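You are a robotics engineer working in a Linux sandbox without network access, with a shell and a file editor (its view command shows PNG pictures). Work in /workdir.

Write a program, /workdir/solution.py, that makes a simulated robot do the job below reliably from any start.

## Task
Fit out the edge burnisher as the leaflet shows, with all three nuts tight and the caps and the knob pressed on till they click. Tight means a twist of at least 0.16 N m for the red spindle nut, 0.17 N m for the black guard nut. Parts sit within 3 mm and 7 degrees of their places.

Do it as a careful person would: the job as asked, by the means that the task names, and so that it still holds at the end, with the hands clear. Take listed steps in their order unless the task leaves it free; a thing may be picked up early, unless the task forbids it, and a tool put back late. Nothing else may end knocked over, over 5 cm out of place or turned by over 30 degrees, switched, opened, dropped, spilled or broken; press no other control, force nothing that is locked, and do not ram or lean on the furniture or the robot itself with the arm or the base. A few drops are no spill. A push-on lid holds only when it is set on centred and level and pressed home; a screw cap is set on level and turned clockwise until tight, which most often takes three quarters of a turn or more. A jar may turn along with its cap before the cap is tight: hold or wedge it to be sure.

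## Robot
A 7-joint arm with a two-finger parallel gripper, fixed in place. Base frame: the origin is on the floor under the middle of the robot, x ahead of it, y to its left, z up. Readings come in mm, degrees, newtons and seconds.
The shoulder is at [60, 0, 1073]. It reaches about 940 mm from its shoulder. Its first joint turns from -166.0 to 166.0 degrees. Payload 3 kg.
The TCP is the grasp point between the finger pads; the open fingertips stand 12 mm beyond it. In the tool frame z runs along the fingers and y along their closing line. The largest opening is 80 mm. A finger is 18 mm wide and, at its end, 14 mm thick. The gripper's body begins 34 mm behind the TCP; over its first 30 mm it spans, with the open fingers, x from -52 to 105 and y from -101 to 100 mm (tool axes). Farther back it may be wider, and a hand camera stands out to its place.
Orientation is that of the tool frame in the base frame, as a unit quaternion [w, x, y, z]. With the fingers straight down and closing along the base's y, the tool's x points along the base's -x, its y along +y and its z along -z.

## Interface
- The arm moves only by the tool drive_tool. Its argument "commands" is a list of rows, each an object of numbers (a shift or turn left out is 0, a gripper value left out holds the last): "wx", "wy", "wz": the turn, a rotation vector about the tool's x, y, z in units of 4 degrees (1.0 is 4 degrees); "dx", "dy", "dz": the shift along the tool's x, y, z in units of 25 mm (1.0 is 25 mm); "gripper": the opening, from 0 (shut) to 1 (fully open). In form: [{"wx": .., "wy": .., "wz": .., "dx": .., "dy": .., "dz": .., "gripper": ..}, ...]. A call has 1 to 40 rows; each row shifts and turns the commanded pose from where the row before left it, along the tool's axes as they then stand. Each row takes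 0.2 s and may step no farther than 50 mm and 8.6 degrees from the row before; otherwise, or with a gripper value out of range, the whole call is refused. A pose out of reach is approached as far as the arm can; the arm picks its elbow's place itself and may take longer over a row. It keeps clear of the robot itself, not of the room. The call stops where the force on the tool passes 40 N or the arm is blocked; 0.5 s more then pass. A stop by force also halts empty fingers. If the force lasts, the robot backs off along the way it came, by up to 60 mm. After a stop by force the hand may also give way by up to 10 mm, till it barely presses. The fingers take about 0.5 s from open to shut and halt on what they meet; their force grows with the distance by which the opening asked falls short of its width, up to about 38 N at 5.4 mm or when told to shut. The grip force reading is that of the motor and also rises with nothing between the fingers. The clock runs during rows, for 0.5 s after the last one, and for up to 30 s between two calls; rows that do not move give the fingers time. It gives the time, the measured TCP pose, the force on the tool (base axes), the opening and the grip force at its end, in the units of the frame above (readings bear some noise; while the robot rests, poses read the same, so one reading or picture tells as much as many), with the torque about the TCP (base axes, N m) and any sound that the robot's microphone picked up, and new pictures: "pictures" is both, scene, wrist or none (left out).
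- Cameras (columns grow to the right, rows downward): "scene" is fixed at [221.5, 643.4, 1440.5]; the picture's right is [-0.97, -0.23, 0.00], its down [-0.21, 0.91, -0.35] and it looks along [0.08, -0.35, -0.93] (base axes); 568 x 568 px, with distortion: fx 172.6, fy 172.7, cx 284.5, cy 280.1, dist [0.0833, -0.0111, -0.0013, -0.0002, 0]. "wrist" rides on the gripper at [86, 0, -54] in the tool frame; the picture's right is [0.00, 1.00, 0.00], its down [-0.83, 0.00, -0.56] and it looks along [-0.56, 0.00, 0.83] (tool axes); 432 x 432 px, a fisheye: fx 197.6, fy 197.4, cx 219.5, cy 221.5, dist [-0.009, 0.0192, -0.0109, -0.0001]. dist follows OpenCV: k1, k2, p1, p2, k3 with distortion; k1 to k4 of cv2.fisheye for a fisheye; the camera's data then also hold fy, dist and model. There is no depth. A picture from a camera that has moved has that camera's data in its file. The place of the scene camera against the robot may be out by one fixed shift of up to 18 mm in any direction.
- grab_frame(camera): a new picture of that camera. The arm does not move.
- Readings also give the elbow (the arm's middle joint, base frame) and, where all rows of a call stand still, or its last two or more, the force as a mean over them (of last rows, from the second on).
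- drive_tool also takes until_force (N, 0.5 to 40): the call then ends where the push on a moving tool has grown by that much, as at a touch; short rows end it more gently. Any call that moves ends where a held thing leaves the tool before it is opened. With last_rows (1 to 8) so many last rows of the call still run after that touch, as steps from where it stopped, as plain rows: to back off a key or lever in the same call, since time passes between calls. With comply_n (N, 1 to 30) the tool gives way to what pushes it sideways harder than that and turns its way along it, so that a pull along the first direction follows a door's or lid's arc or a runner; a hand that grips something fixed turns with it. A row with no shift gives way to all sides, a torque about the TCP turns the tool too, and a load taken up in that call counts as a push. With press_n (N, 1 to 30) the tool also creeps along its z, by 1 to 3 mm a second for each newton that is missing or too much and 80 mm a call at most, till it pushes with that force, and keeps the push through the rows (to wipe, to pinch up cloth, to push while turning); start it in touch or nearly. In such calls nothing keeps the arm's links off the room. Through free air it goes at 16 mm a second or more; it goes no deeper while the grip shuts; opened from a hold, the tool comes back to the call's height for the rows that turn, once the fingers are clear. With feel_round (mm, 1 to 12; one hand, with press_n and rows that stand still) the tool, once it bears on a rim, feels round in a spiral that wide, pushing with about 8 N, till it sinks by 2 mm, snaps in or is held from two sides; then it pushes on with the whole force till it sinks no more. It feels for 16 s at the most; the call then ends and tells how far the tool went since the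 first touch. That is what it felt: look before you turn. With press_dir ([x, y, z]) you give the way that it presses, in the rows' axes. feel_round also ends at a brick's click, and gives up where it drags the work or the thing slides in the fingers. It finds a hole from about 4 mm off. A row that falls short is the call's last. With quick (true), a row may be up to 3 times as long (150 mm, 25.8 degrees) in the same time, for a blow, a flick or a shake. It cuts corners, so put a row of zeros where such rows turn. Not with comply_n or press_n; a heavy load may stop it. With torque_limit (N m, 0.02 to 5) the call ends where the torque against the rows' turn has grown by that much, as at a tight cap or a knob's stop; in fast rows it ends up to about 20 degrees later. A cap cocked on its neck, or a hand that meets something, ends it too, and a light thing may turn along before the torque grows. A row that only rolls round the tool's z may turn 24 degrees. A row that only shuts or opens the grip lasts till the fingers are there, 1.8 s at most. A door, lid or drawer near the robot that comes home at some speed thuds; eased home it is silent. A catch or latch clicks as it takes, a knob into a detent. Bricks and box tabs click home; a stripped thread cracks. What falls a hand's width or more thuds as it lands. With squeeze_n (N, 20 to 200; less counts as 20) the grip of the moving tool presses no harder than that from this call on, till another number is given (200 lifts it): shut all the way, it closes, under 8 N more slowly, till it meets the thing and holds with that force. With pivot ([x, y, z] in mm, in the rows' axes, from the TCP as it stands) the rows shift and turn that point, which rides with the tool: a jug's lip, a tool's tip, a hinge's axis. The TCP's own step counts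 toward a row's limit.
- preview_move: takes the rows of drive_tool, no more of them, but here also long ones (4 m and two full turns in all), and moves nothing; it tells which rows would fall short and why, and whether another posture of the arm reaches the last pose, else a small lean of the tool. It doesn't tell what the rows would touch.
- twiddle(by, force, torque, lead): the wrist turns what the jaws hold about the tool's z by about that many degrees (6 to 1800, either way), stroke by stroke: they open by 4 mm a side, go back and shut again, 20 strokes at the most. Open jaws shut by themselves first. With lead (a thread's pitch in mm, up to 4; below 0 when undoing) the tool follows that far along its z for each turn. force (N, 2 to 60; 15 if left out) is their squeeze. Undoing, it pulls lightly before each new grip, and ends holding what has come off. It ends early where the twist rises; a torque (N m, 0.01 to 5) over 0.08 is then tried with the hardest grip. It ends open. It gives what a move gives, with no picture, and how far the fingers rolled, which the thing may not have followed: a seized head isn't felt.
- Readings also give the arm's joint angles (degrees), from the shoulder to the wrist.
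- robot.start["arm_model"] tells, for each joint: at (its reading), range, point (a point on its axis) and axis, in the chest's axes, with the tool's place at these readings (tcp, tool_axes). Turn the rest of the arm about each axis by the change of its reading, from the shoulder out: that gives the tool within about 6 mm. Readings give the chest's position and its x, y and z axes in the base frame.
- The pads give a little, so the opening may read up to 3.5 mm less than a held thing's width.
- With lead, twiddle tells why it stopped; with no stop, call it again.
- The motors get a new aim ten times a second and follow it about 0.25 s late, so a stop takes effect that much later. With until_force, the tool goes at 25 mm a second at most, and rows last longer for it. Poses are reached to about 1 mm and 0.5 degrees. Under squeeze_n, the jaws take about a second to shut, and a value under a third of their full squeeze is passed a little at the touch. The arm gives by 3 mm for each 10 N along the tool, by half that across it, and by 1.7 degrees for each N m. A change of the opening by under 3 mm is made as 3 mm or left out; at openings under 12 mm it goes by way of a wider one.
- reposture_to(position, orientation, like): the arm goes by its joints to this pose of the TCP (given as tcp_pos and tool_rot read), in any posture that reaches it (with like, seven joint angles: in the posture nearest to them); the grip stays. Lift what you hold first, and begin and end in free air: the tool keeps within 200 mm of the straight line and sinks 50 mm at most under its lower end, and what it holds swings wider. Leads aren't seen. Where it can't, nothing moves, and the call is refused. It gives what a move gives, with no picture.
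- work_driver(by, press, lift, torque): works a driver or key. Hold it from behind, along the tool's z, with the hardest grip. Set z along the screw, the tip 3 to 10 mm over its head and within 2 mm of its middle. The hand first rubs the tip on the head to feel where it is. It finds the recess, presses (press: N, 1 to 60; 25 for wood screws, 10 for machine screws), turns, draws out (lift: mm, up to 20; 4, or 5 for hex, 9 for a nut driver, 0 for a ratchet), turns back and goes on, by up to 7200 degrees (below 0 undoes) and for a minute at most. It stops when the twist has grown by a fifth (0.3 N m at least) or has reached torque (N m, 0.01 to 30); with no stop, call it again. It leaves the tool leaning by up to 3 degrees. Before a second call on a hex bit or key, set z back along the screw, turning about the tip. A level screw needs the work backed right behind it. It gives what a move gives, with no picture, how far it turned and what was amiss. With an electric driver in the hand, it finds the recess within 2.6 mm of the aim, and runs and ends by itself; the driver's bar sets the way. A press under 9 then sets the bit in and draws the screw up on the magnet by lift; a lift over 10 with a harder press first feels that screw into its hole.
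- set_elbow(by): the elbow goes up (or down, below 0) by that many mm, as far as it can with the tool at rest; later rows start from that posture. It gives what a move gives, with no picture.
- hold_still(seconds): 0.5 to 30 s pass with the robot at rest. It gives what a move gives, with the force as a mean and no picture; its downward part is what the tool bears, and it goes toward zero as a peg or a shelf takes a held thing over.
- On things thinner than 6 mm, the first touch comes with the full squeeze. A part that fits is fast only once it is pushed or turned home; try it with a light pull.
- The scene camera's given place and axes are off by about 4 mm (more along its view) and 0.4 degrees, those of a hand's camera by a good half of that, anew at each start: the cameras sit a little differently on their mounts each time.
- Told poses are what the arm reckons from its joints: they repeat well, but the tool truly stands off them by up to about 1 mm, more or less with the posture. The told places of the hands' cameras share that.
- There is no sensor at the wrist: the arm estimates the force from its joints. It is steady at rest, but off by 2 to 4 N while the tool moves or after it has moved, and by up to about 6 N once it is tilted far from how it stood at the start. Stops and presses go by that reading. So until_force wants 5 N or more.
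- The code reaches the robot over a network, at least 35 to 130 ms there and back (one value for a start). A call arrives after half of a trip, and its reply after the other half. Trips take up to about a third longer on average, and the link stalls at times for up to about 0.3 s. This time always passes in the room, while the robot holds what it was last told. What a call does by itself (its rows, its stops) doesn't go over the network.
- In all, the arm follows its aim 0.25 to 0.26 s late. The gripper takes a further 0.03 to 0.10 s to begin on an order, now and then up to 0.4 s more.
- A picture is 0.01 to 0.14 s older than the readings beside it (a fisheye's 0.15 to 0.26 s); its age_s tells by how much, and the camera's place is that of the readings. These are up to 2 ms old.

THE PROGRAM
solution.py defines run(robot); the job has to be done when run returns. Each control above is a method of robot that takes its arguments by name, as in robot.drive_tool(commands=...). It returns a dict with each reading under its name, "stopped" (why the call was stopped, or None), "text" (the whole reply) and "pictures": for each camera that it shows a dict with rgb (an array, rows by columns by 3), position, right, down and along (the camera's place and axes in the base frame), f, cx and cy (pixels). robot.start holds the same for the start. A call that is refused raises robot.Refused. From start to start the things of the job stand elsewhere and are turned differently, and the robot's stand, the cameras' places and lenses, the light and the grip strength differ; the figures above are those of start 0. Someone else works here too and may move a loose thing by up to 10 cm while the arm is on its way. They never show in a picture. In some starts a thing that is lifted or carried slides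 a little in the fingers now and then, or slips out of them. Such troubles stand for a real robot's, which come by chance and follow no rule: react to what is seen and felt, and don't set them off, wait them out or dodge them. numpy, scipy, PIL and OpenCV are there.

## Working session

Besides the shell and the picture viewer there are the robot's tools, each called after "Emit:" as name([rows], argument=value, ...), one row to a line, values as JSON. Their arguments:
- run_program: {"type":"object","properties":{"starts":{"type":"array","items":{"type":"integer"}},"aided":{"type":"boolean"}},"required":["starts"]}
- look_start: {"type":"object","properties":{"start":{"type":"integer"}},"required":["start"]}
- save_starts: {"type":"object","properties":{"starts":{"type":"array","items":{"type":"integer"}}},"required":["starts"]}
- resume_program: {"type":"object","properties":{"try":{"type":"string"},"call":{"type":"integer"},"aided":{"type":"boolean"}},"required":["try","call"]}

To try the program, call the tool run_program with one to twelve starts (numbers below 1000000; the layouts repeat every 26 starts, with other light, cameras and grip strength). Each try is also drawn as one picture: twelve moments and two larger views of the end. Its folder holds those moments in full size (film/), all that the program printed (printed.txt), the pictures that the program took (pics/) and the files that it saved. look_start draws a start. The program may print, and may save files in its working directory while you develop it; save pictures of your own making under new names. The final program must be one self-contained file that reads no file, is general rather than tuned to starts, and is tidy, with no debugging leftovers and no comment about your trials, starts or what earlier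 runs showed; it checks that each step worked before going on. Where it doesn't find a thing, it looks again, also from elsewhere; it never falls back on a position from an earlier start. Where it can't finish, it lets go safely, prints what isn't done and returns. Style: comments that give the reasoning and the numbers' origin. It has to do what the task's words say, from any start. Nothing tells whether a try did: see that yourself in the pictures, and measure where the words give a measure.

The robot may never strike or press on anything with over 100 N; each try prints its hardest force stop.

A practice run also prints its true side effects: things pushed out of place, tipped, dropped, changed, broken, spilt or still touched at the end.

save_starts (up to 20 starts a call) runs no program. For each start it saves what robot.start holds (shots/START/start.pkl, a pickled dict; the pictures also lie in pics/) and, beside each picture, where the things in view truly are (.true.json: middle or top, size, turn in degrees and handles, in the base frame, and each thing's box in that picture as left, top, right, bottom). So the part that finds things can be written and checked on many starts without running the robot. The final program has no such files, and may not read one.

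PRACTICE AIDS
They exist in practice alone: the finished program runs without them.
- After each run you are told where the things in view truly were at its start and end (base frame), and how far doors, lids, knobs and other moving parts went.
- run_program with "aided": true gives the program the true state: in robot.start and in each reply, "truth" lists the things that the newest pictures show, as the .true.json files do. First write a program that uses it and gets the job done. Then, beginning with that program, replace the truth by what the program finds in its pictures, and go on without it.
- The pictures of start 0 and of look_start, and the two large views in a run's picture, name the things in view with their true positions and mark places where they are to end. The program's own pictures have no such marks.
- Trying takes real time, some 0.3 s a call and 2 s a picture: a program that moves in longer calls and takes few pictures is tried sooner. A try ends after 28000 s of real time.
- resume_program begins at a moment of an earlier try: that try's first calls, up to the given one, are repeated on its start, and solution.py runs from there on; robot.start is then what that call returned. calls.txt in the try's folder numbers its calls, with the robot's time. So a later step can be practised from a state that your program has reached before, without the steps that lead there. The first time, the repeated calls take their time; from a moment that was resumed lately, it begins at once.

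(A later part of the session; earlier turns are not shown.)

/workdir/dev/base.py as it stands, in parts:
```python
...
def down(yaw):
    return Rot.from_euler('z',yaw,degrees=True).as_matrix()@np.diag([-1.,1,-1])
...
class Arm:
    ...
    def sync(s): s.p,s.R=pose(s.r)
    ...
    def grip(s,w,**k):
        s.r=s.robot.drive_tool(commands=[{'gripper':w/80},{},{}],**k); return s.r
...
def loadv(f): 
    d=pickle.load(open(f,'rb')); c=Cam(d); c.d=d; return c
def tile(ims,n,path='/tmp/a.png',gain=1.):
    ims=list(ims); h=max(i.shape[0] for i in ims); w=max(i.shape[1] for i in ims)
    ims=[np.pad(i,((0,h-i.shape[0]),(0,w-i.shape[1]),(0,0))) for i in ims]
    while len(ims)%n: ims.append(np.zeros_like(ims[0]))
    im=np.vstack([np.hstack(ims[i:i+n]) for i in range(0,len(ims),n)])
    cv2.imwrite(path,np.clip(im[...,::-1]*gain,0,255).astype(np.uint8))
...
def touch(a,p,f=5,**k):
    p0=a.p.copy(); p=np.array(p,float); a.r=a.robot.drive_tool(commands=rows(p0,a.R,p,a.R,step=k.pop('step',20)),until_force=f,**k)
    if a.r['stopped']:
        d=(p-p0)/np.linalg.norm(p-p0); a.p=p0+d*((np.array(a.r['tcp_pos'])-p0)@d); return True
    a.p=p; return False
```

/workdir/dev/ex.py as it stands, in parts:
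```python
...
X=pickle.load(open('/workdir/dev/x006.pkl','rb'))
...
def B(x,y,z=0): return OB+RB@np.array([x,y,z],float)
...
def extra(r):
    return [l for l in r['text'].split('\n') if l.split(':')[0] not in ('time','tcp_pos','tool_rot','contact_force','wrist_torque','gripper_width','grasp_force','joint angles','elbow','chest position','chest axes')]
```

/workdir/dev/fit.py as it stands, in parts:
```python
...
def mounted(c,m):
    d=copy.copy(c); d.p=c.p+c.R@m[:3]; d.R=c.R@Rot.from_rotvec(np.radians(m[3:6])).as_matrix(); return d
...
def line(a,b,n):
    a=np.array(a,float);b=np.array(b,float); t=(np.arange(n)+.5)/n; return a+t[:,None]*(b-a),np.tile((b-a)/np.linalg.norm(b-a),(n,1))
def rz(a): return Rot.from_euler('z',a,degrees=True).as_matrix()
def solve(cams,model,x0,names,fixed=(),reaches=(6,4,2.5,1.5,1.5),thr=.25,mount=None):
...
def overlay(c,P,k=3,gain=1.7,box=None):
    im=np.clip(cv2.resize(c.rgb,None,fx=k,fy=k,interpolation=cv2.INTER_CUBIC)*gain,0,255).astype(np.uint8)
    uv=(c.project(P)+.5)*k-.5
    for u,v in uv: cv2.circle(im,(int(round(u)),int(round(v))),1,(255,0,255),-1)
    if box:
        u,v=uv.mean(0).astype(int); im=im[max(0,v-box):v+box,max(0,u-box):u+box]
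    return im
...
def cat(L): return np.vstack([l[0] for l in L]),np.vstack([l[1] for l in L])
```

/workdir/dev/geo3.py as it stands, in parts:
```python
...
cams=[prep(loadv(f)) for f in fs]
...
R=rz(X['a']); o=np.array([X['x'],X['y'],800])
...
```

View /tmp/a.png

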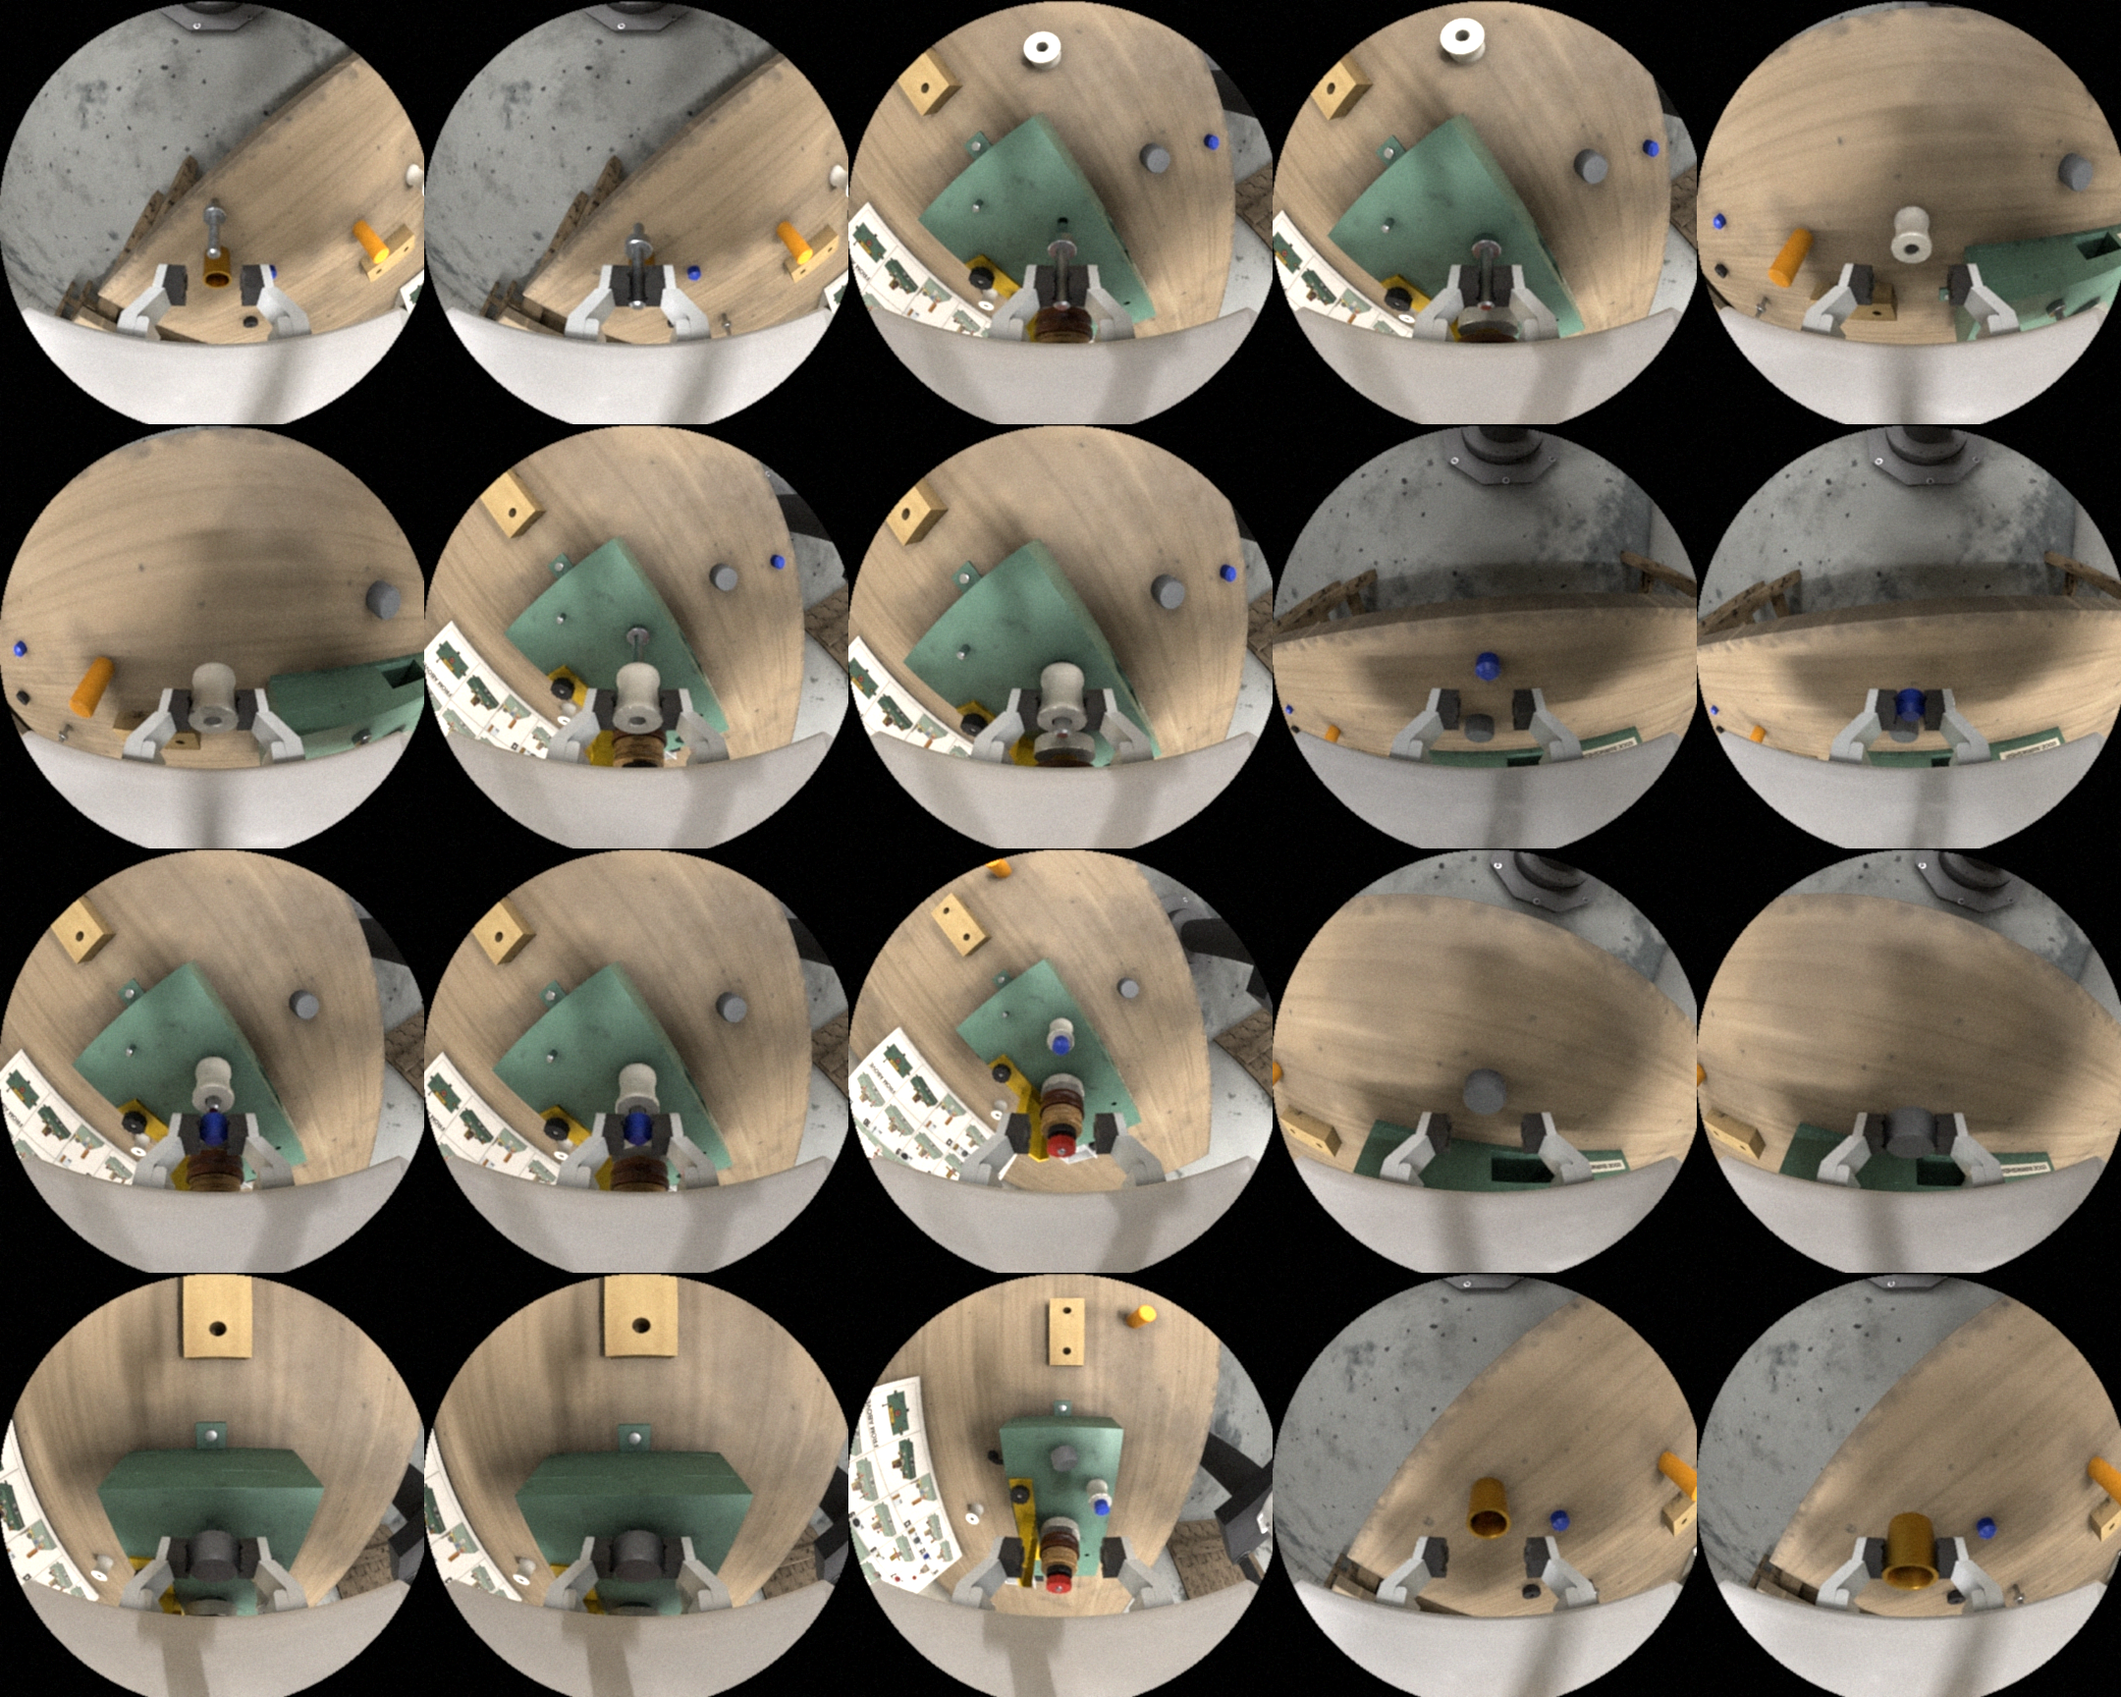

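```bash
cd /workdir; awk '$2>837 && $2<842' runs/016_start0/calls.txt; cat > solution.py <<'E'
import sys; sys.path.insert(0,'/workdir/dev')
from ex import *
def fine(a,p,R=None,tol=.3):
    for i in range(6):
        a.go(p+Z*2,R); a.go(p,R); e=np.array(a.r['tcp_pos'])-p
        if np.hypot(*e[:2])<tol: break
        a.p=a.p+.8*e
    print('fine',i,e.round(1))
def tell(a,tag):
    r=a.r; print(tag,r['time'],r['tcp_pos'],r['contact_force'],r['gripper_width'],[x[:230] for x in extra(r) if not x.startswith('joints allow')],[k[:30] for k in r if 'ound' in k])
def where(robot,n): print([(t['centre'],t['tilt']) for t in robot.grab_frame(camera='wrist').get('truth',[]) if n in t['name']])
def run(robot):
    a=Arm(robot); A=X['a']; H=B(75,-45); a.R=down(103); print(H)
    fine(a,H+Z*66); touch(a,H+Z*50,6); tell(a,'touch'); where(robot,'cap')
    a.r=robot.drive_tool(commands=[{}]*10,press_n=10,feel_round=3); tell(a,'feel'); where(robot,'cap')
    for f in (15,20,25):
        a.r=robot.drive_tool(commands=[{}]*6,press_n=f); tell(a,'press%d'%f)
    where(robot,'cap'); a.sync()
    a.grip(36); a.go(H+Z*80,grip=0); a.grip(0); where(robot,'cap'); touch(a,H+Z*55,25); tell(a,'tip'); a.go(H+Z*150); where(robot,'cap')
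    K=B(124,-1); a.go([473,318,960],down(60),grip=44); p=np.array([473.2,317.4,0]); a.go(p+Z*790); fine(a,p+Z*770); touch(a,p+Z*754,8); a.grip(0); a.go(p+Z*950)
    a.go(K+Z*150,down(135)); a.go(K+Z*40); fine(a,K+Z*29); touch(a,K+Z*10,6); tell(a,'touch'); where(robot,'knob')
    a.r=robot.drive_tool(commands=[{}]*10,press_n=10,feel_round=3); tell(a,'feel'); where(robot,'knob')
    for f in (15,20,25):
        a.r=robot.drive_tool(commands=[{}]*6,press_n=f); tell(a,'press%d'%f)
    where(robot,'knob'); a.sync()
    a.grip(44); a.go(K+Z*50); a.grip(0); where(robot,'knob'); touch(a,K+Z*15,25); tell(a,'tip'); a.go(K+Z*150); where(robot,'knob')
E
```

```text
623 837.7 s drive_tool
624 838.4 s drive_tool
625 839.2 s drive_tool
626 839.2 s grab_frame
627 840.5 s drive_tool
628 840.5 s grab_frame
629 841.6 s drive_tool
```

Emit:
resume_program(try="016_start0", call=626, aided=true)

```text
start 0: the program ran to its end; ended at 916 s after 55 calls; force stops 0; side effects: none; picture: runs/017_start0/film.png
truly, at the start (base frame, mm): steel drive collar middle [521.0, 209.0, 745.0], turned -31.0 degrees; white felt wheel middle [315.0, 477.0, 748.0], turned 31.0 degrees; brass wheel spacer middle [150.0, 783.0, 745.0], turned -28.0 degrees; dark wide-groove wheel middle [400.0, 409.0, 751.0], turned 95.0 degrees; pale three-groove wheel middle [213.0, 500.0, 751.0], turned -117.0 degrees; black top flange middle [380.0, 313.0, 744.0], turned 64.0 degrees; grey dust pan middle [442.0, 687.0, 757.0], turned -47.0 degrees; yellow guard middle [776.0, 376.0, 786.0], turned -41.0 degrees; steel guide axle middle [867.0, 169.0, 773.0], turned -64.0 degrees; white guide spool middle [634.0, 589.0, 756.0], turned -153.0 degrees; steel guide axle middle [642.0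, 18.0, 773.0], turned -50.0 degrees; white guide spool middle [595.0, 252.0, 756.0], turned -173.0 degrees; brass wax socket middle [708.0, 20.0, 758.0], turned 76.0 degrees; orange wax stick middle [672.0, 188.0, 766.0], turned 105.0 degrees; red spindle nut middle [300.0, 573.0, 747.0], turned 13.0 degrees; black guard nut middle [864.0, 77.0, 747.0], turned -113.0 degrees
truly, at the end (base frame, mm): white felt wheel middle [532.0, 462.0, 818.0], turned 23.0 degrees; dark wide-groove wheel middle [533.0, 462.0, 847.0], turned 90.0 degrees; pale three-groove wheel middle [533.0, 462.0, 869.0], turned -115.0 degrees; black top flange middle [532.0, 461.0, 884.0], turned 66.0 degrees; grey dust pan middle [442.0, 687.0, 757.0], turned -47.0 degrees; yellow guard middle [568.0, 498.0, 846.0], turned -45.0 degrees; white guide spool middle [634.0, 589.0, 756.0], turned -153.0 degrees; steel guide axle middle [552.0, 376.0, 814.0], turned 69.0 degrees; white guide spool middle [552.0, 375.0, 824.0], turned -95.0 degrees; brass wax socket middle [708.0, 20.0, 758.0], turned 76.0 degrees; orange wax stick middle [672.0, 188.0, 766.0], turned 105.0 degrees; red spindle nut middle [532.0, 462.0, 897.0], turned 18.0 degrees; blue axle cap middle [558.0, 398.0, 806.0], turned 113.0 degrees; black guard nut middle [616.0, 449.0, 811.0], turned 86.0 degrees; grey speed knob middle [618.0, 372.0, 809.0], turned -82.0 degrees; axle block middle [714.0, 269.0, 753.0], turned -45.0 degrees
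[552.04421366 374.97644451 800.        ]
fine 1 [0.3 0.1 0. ]
touch 843.5 [553.0, 375.7, 860.9] [1.0, 0.9, 2.6] 14.8 ["stopped in row 1: the force on the tool changed by as much as was asked; the commanded pose now lies on the row's line, as far along as the tool got"] []
[([552.0, 378.0, 854.0], 1)]
feel 860.8 [554.5, 377.7, 861.1] [0.0, 1.0, 8.1] 14.8 ['mean force: [0.19, 0.52, 8.48]', 'the tool went since the first touch: [1.6, 2.0, 0.3]'] []
[([554.0, 380.0, 854.0], 1)]
press15 862.6 [554.8, 377.4, 861.1] [-1.2, 0.8, 14.7] 14.8 ['mean force: [-1.18, 0.86, 14.07]'] []
press20 864.3 [555.6, 378.0, 861.2] [-2.5, -0.3, 20.7] 14.8 ['mean force: [-2.4, -0.46, 19.68]'] []
press25 866.1 [555.3, 378.3, 861.1] [-2.5, -0.9, 24.0] 14.8 ['mean force: [-2.69, -1.01, 24.05]'] []
[([555.0, 381.0, 854.0], 2)]
[([558.0, 398.0, 806.0], 180)]
tip 872.3 [552.4, 375.3, 860.0] [1.6, 0.8, 2.4] 0.0 ["stopped in row 2: the force on the tool changed by as much as was asked; the commanded pose now lies on the row's line, as far along as the tool got"] []
[([558.0, 398.0, 806.0], 180)]
fine 4 [-0.2  0.2 -0.1]
fine 1 [0.3 0.  0.1]
touch 896.6 [618.7, 371.7, 816.0] [1.0, 2.0, 2.9] 26.5 ["stopped in row 1: the force on the tool changed by as much as was asked; the commanded pose now lies on the row's line, as far along as the tool got"] []
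[([618.0, 372.0, 810.0], 1)]
feel 903.3 [618.3, 371.7, 816.0] [0.6, 0.9, 2.7] 26.5 ['mean force: [0.42, 2.27, 8.78]', 'the tool went since the first touch: [-0.4, -0.1, 0.1]', 'stopped in row 10: it sank and bears again, or is held from two sides; the commanded pose is now the measured one'] []
[([618.0, 372.0, 810.0], 0)]
press15 905.1 [618.7, 371.8, 815.8] [-4.0, -2.1, 13.8] 26.5 ['mean force: [-3.59, -1.84, 13.48]'] []
press20 906.9 [618.7, 371.8, 815.7] [-6.9, -4.2, 21.4] 26.5 ['mean force: [-6.11, -3.65, 19.63]'] []
press25 908.7 [618.2, 371.8, 814.8] [-8.0, -4.3, 24.7] 26.5 ['mean force: [-8.08, -4.27, 23.65]', 'heard: snap'] []
[([618.0, 372.0, 809.0], 0)]
[([618.0, 372.0, 809.0], 0)]
tip 914.8 [617.7, 370.5, 829.8] [-1.1, -2.0, 5.2] 0.0 ["stopped in row 2: the force on the tool changed by as much as was asked; the commanded pose now lies on the row's line, as far along as the tool got"] []
[([618.0, 372.0, 809.0], 0)]
```

```bash
cd /workdir; cat runs/017_start0/printed.txt | cut -c1-420 | head -12
```

```text
[552.04421366 374.97644451 800.        ]
fine 1 [0.3 0.1 0. ]
touch 843.5 [553.0, 375.7, 860.9] [1.0, 0.9, 2.6] 14.8 ["stopped in row 1: the force on the tool changed by as much as was asked; the commanded pose now lies on the row's line, as far along as the tool got"] []
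[([552.0, 378.0, 854.0], 1)]
feel 860.8 [554.5, 377.7, 861.1] [0.0, 1.0, 8.1] 14.8 ['mean force: [0.19, 0.52, 8.48]', 'the tool went since the first touch: [1.6, 2.0, 0.3]'] []
[([554.0, 380.0, 854.0], 1)]
press15 862.6 [554.8, 377.4, 861.1] [-1.2, 0.8, 14.7] 14.8 ['mean force: [-1.18, 0.86, 14.07]'] []
press20 864.3 [555.6, 378.0, 861.2] [-2.5, -0.3, 20.7] 14.8 ['mean force: [-2.4, -0.46, 19.68]'] []
press25 866.1 [555.3, 378.3, 861.1] [-2.5, -0.9, 24.0] 14.8 ['mean force: [-2.69, -1.01, 24.05]'] []
[([555.0, 381.0, 854.0], 2)]
[([558.0, 398.0, 806.0], 180)]
tip 872.3 [552.4, 375.3, 860.0] [1.6, 0.8, 2.4] 0.0 ["stopped in row 2: the force on the tool changed by as much as was asked; the commanded pose now lies on the row's line, as far along as the tool got"] []
```

```bash
cd /workdir; tail -1 runs/017_start0/calls.txt; cat > dev/geo5.py <<'E'
from geo3 import *
def model(v,c):
    w,h,b,W,H,f,k,t,e=[v[n] for n in 'w h b W H f k t e'.split()]
    L=[line([s*w,-20,h],[s*w,b-3,h],12) for s in (1,-1)]+[line([-30,b,h],[30,b,h],12)]
    L+=[line([-38,f,H],[38,f,H],12),line([-38,f+3,H],[38,f+3,H],12)]+[line([s*W,f,4],[s*W,f,H-3],8) for s in (1,-1)]
    L+=[line([s*k,e+2,t],[s*k,-33,t],6) for s in (1,-1)]+[line([-9,e,t],[9,e,t],6)]
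    P,T=cat(L); R=rz(v['a']); return P@R.T+[v['x'],v['y'],740],T@R.T
v=dict(x=442,y=687,a=-47,w=34,h=27,b=51.5,W=40,H=34,f=-29.5,k=11,t=30,e=-51.5,**M)
v=solve(cams[13:15],model,v,'x y a w h b W H k t e'.split(),reaches=(3,2,1.5,1.5),thr=.15)
tile([overlay(mounted(c,m),model(v,c)[0],5,box=450) for c in cams[13:15]],2)
E
python3 dev/geo5.py; cat > solution.py <<'E'
import sys; sys.path.insert(0,'/workdir/dev')
from ex import *
def fine(a,p,R=None,tol=.3):
    for i in range(6):
        a.go(p+Z*2,R); a.go(p,R); e=np.array(a.r['tcp_pos'])-p
        if np.hypot(*e[:2])<tol: break
        a.p=a.p+.8*e
def tell(a,tag):
    r=a.r; print(tag,r['time'],r['tcp_pos'],r['contact_force'],r['gripper_width'],[x[:60] for x in extra(r) if not x.startswith('joints allow')])
def where(robot,n): print([(t['centre'],t['yaw'],t['tilt']) for t in robot.grab_frame(camera='wrist').get('truth',[]) if n in t['name']])
def run(robot):
    a=Arm(robot); A=X['a']; a.go([*a.p[:2],1000]); a.go([450,600,1000],down(43),grip=44)
    p=np.array([442,687,0])+rz(-47)@[0,-41.5,0]; a.go(p+Z*820); a.go(a.p); a.pic('pan'); fine(a,p+Z*790); touch(a,p+Z*765,8); a.grip(0); tell(a,'grip')
    a.go(p+Z*800); a.go(a.p); a.pic('held'); where(robot,'pan'); a.go(p+Z*1000)
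    S=B(0,-175); a.go(S+Z*200,down(A+90)); a.go(S); touch(a,S-Z*25,6); fine(a,S-Z*25); a.go(a.p); a.pic('before'); where(robot,'pan')
    touch(a,B(0,-130,-25),6); tell(a,'in1'); a.pic('in1'); where(robot,'pan')
    touch(a,B(0,-80,-25),6); tell(a,'in2'); a.pic('in2'); where(robot,'pan')
    touch(a,B(0,-80,-25),15); tell(a,'in3'); where(robot,'pan')
    a.grip(40); a.go(a.p+Z*40); a.go(a.p); a.pic('done'); where(robot,'pan'); print(B(0,-44.5))
E
```

```text
681 916.0 s grab_frame
n 173 mad 0.153 {'x': 442.34, 'y': 687.09, 'a': -46.92, 'w': 35.14, 'h': 29.89, 'b': 52.13, 'W': 39.94, 'H': 34.11, 'k': 11.69, 't': 27.28, 'e': -50.75}
```

View /tmp/a.png

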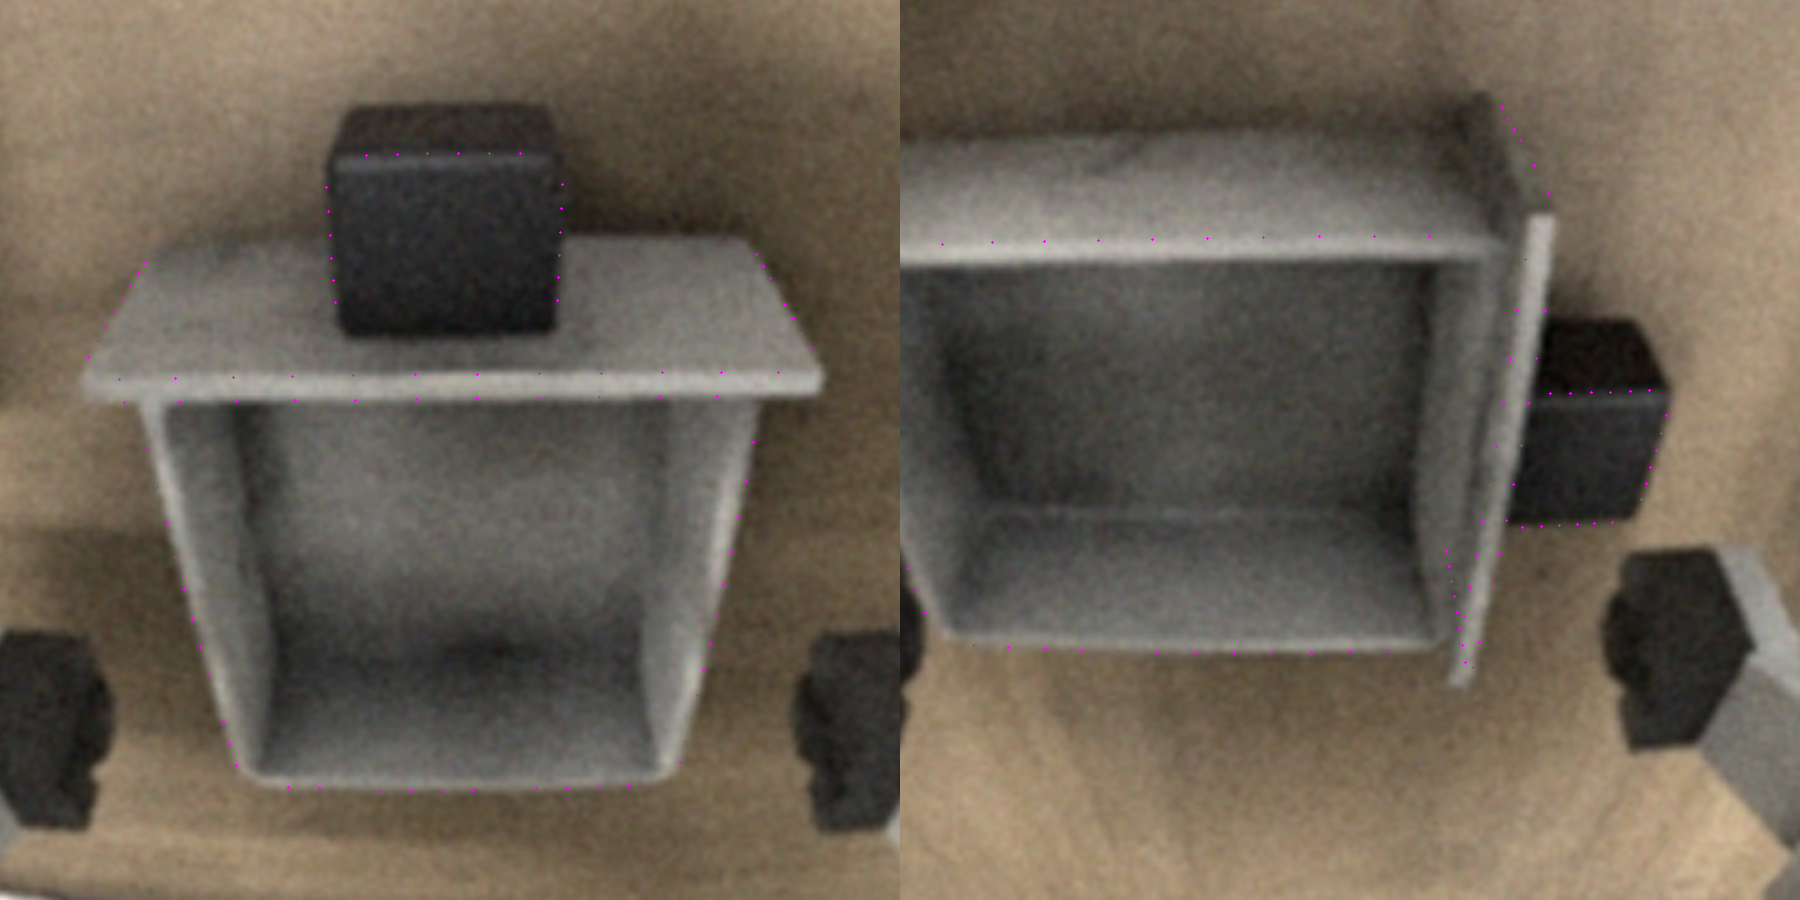

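```bash
cd /workdir; sed -i 's/Z\*25/Z*26/g; s/,-25)/,-26)/g; s/np.array(\[442,687,0\])/np.array([442.3,687.1,0])/' solution.py
```

```text
(no output)
```

Emit:
resume_program(try="017_start0", call=681, aided=true)

```text
start 0: the program ran to its end; ended at 960 s after 53 calls; force stops 0; side effects: none; picture: runs/018_start0/film.png
truly, at the start (base frame, mm): steel drive collar middle [521.0, 209.0, 745.0], turned -31.0 degrees; white felt wheel middle [315.0, 477.0, 748.0], turned 31.0 degrees; brass wheel spacer middle [150.0, 783.0, 745.0], turned -28.0 degrees; dark wide-groove wheel middle [400.0, 409.0, 751.0], turned 95.0 degrees; pale three-groove wheel middle [213.0, 500.0, 751.0], turned -117.0 degrees; black top flange middle [380.0, 313.0, 744.0], turned 64.0 degrees; grey dust pan middle [442.0, 687.0, 757.0], turned -47.0 degrees; yellow guard middle [776.0, 376.0, 786.0], turned -41.0 degrees; steel guide axle middle [867.0, 169.0, 773.0], turned -64.0 degrees; white guide spool middle [634.0, 589.0, 756.0], turned -153.0 degrees; steel guide axle middle [642.0, 18.0, 773.0], turned -50.0 degrees; white guide spool middle [595.0, 252.0, 756.0], turned -173.0 degrees; brass wax socket middle [708.0, 20.0, 758.0], turned 76.0 degrees; orange wax stick middle [672.0, 188.0, 766.0], turned 105.0 degrees; red spindle nut middle [300.0, 573.0, 747.0], turned 13.0 degrees; black guard nut middle [864.0, 77.0, 747.0], turned -113.0 degrees
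truly, at the end (base frame, mm): steel drive collar middle [532.0, 462.0, 805.0], turned -2.0 degrees; white felt wheel middle [532.0, 462.0, 818.0], turned 23.0 degrees; dark wide-groove wheel middle [533.0, 462.0, 847.0], turned 90.0 degrees; pale three-groove wheel middle [533.0, 462.0, 869.0], turned -115.0 degrees; black top flange middle [532.0, 461.0, 884.0], turned 66.0 degrees; grey dust pan middle [500.0, 429.0, 765.0], turned -45.0 degrees; yellow guard middle [568.0, 498.0, 846.0], turned -45.0 degrees; steel guide axle middle [867.0, 169.0, 773.0], turned -64.0 degrees; white guide spool middle [634.0, 589.0, 756.0], turned -153.0 degrees; steel guide axle middle [552.0, 376.0, 814.0], turned 69.0 degrees; white guide spool middle [552.0, 375.0, 824.0], turned -95.0 degrees; brass wax socket middle [708.0, 20.0, 758.0], turned 76.0 degrees; orange wax stick middle [672.0, 188.0, 766.0], turned 105.0 degrees; red spindle nut middle [532.0, 462.0, 897.0], turned 18.0 degrees; black guard nut middle [864.0, 77.0, 747.0], turned -113.0 degrees; black guard nut middle [616.0, 449.0, 811.0], turned 86.0 degrees
grip 932.1 [412.3, 658.4, 765.8] [1.0, 3.1, 4.3] 23.4 ['mean force: [0.9, 2.33, 4.19]']
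[([442.0, 688.0, 791.0], -47.0, 1)]
[([437.0, 367.0, 766.0], -44.0, 0)]
in1 953.2 [438.7, 367.6, 774.5] [-0.5, 0.5, -0.6] 23.4 []
[([468.0, 398.0, 766.0], -44.0, 0)]
in2 956.0 [470.2, 398.5, 774.6] [-1.7, -0.8, 0.5] 23.4 ['stopped in row 3: the force on the tool changed by as much a']
[([500.0, 428.0, 766.0], -45.0, 0)]
in3 957.4 [470.2, 398.7, 773.8] [-0.8, 1.1, 0.1] 23.4 ['stopped in row 1: the force on the tool changed by as much a']
[([500.0, 429.0, 765.0], -45.0, 0)]
[([500.0, 429.0, 765.0], -45.0, 0)]
[499.40155583 428.39929146 800.        ]
```

```bash
cd /workdir; python3 - <<'E'
import sys; sys.path.insert(0,'dev')
from base import *
import glob
fs=sorted(glob.glob('runs/018_start0/v*.pkl'))
tile([loadv(f).rgb for f in fs],3,gain=1.5)
E
```

```text
(no output)
```

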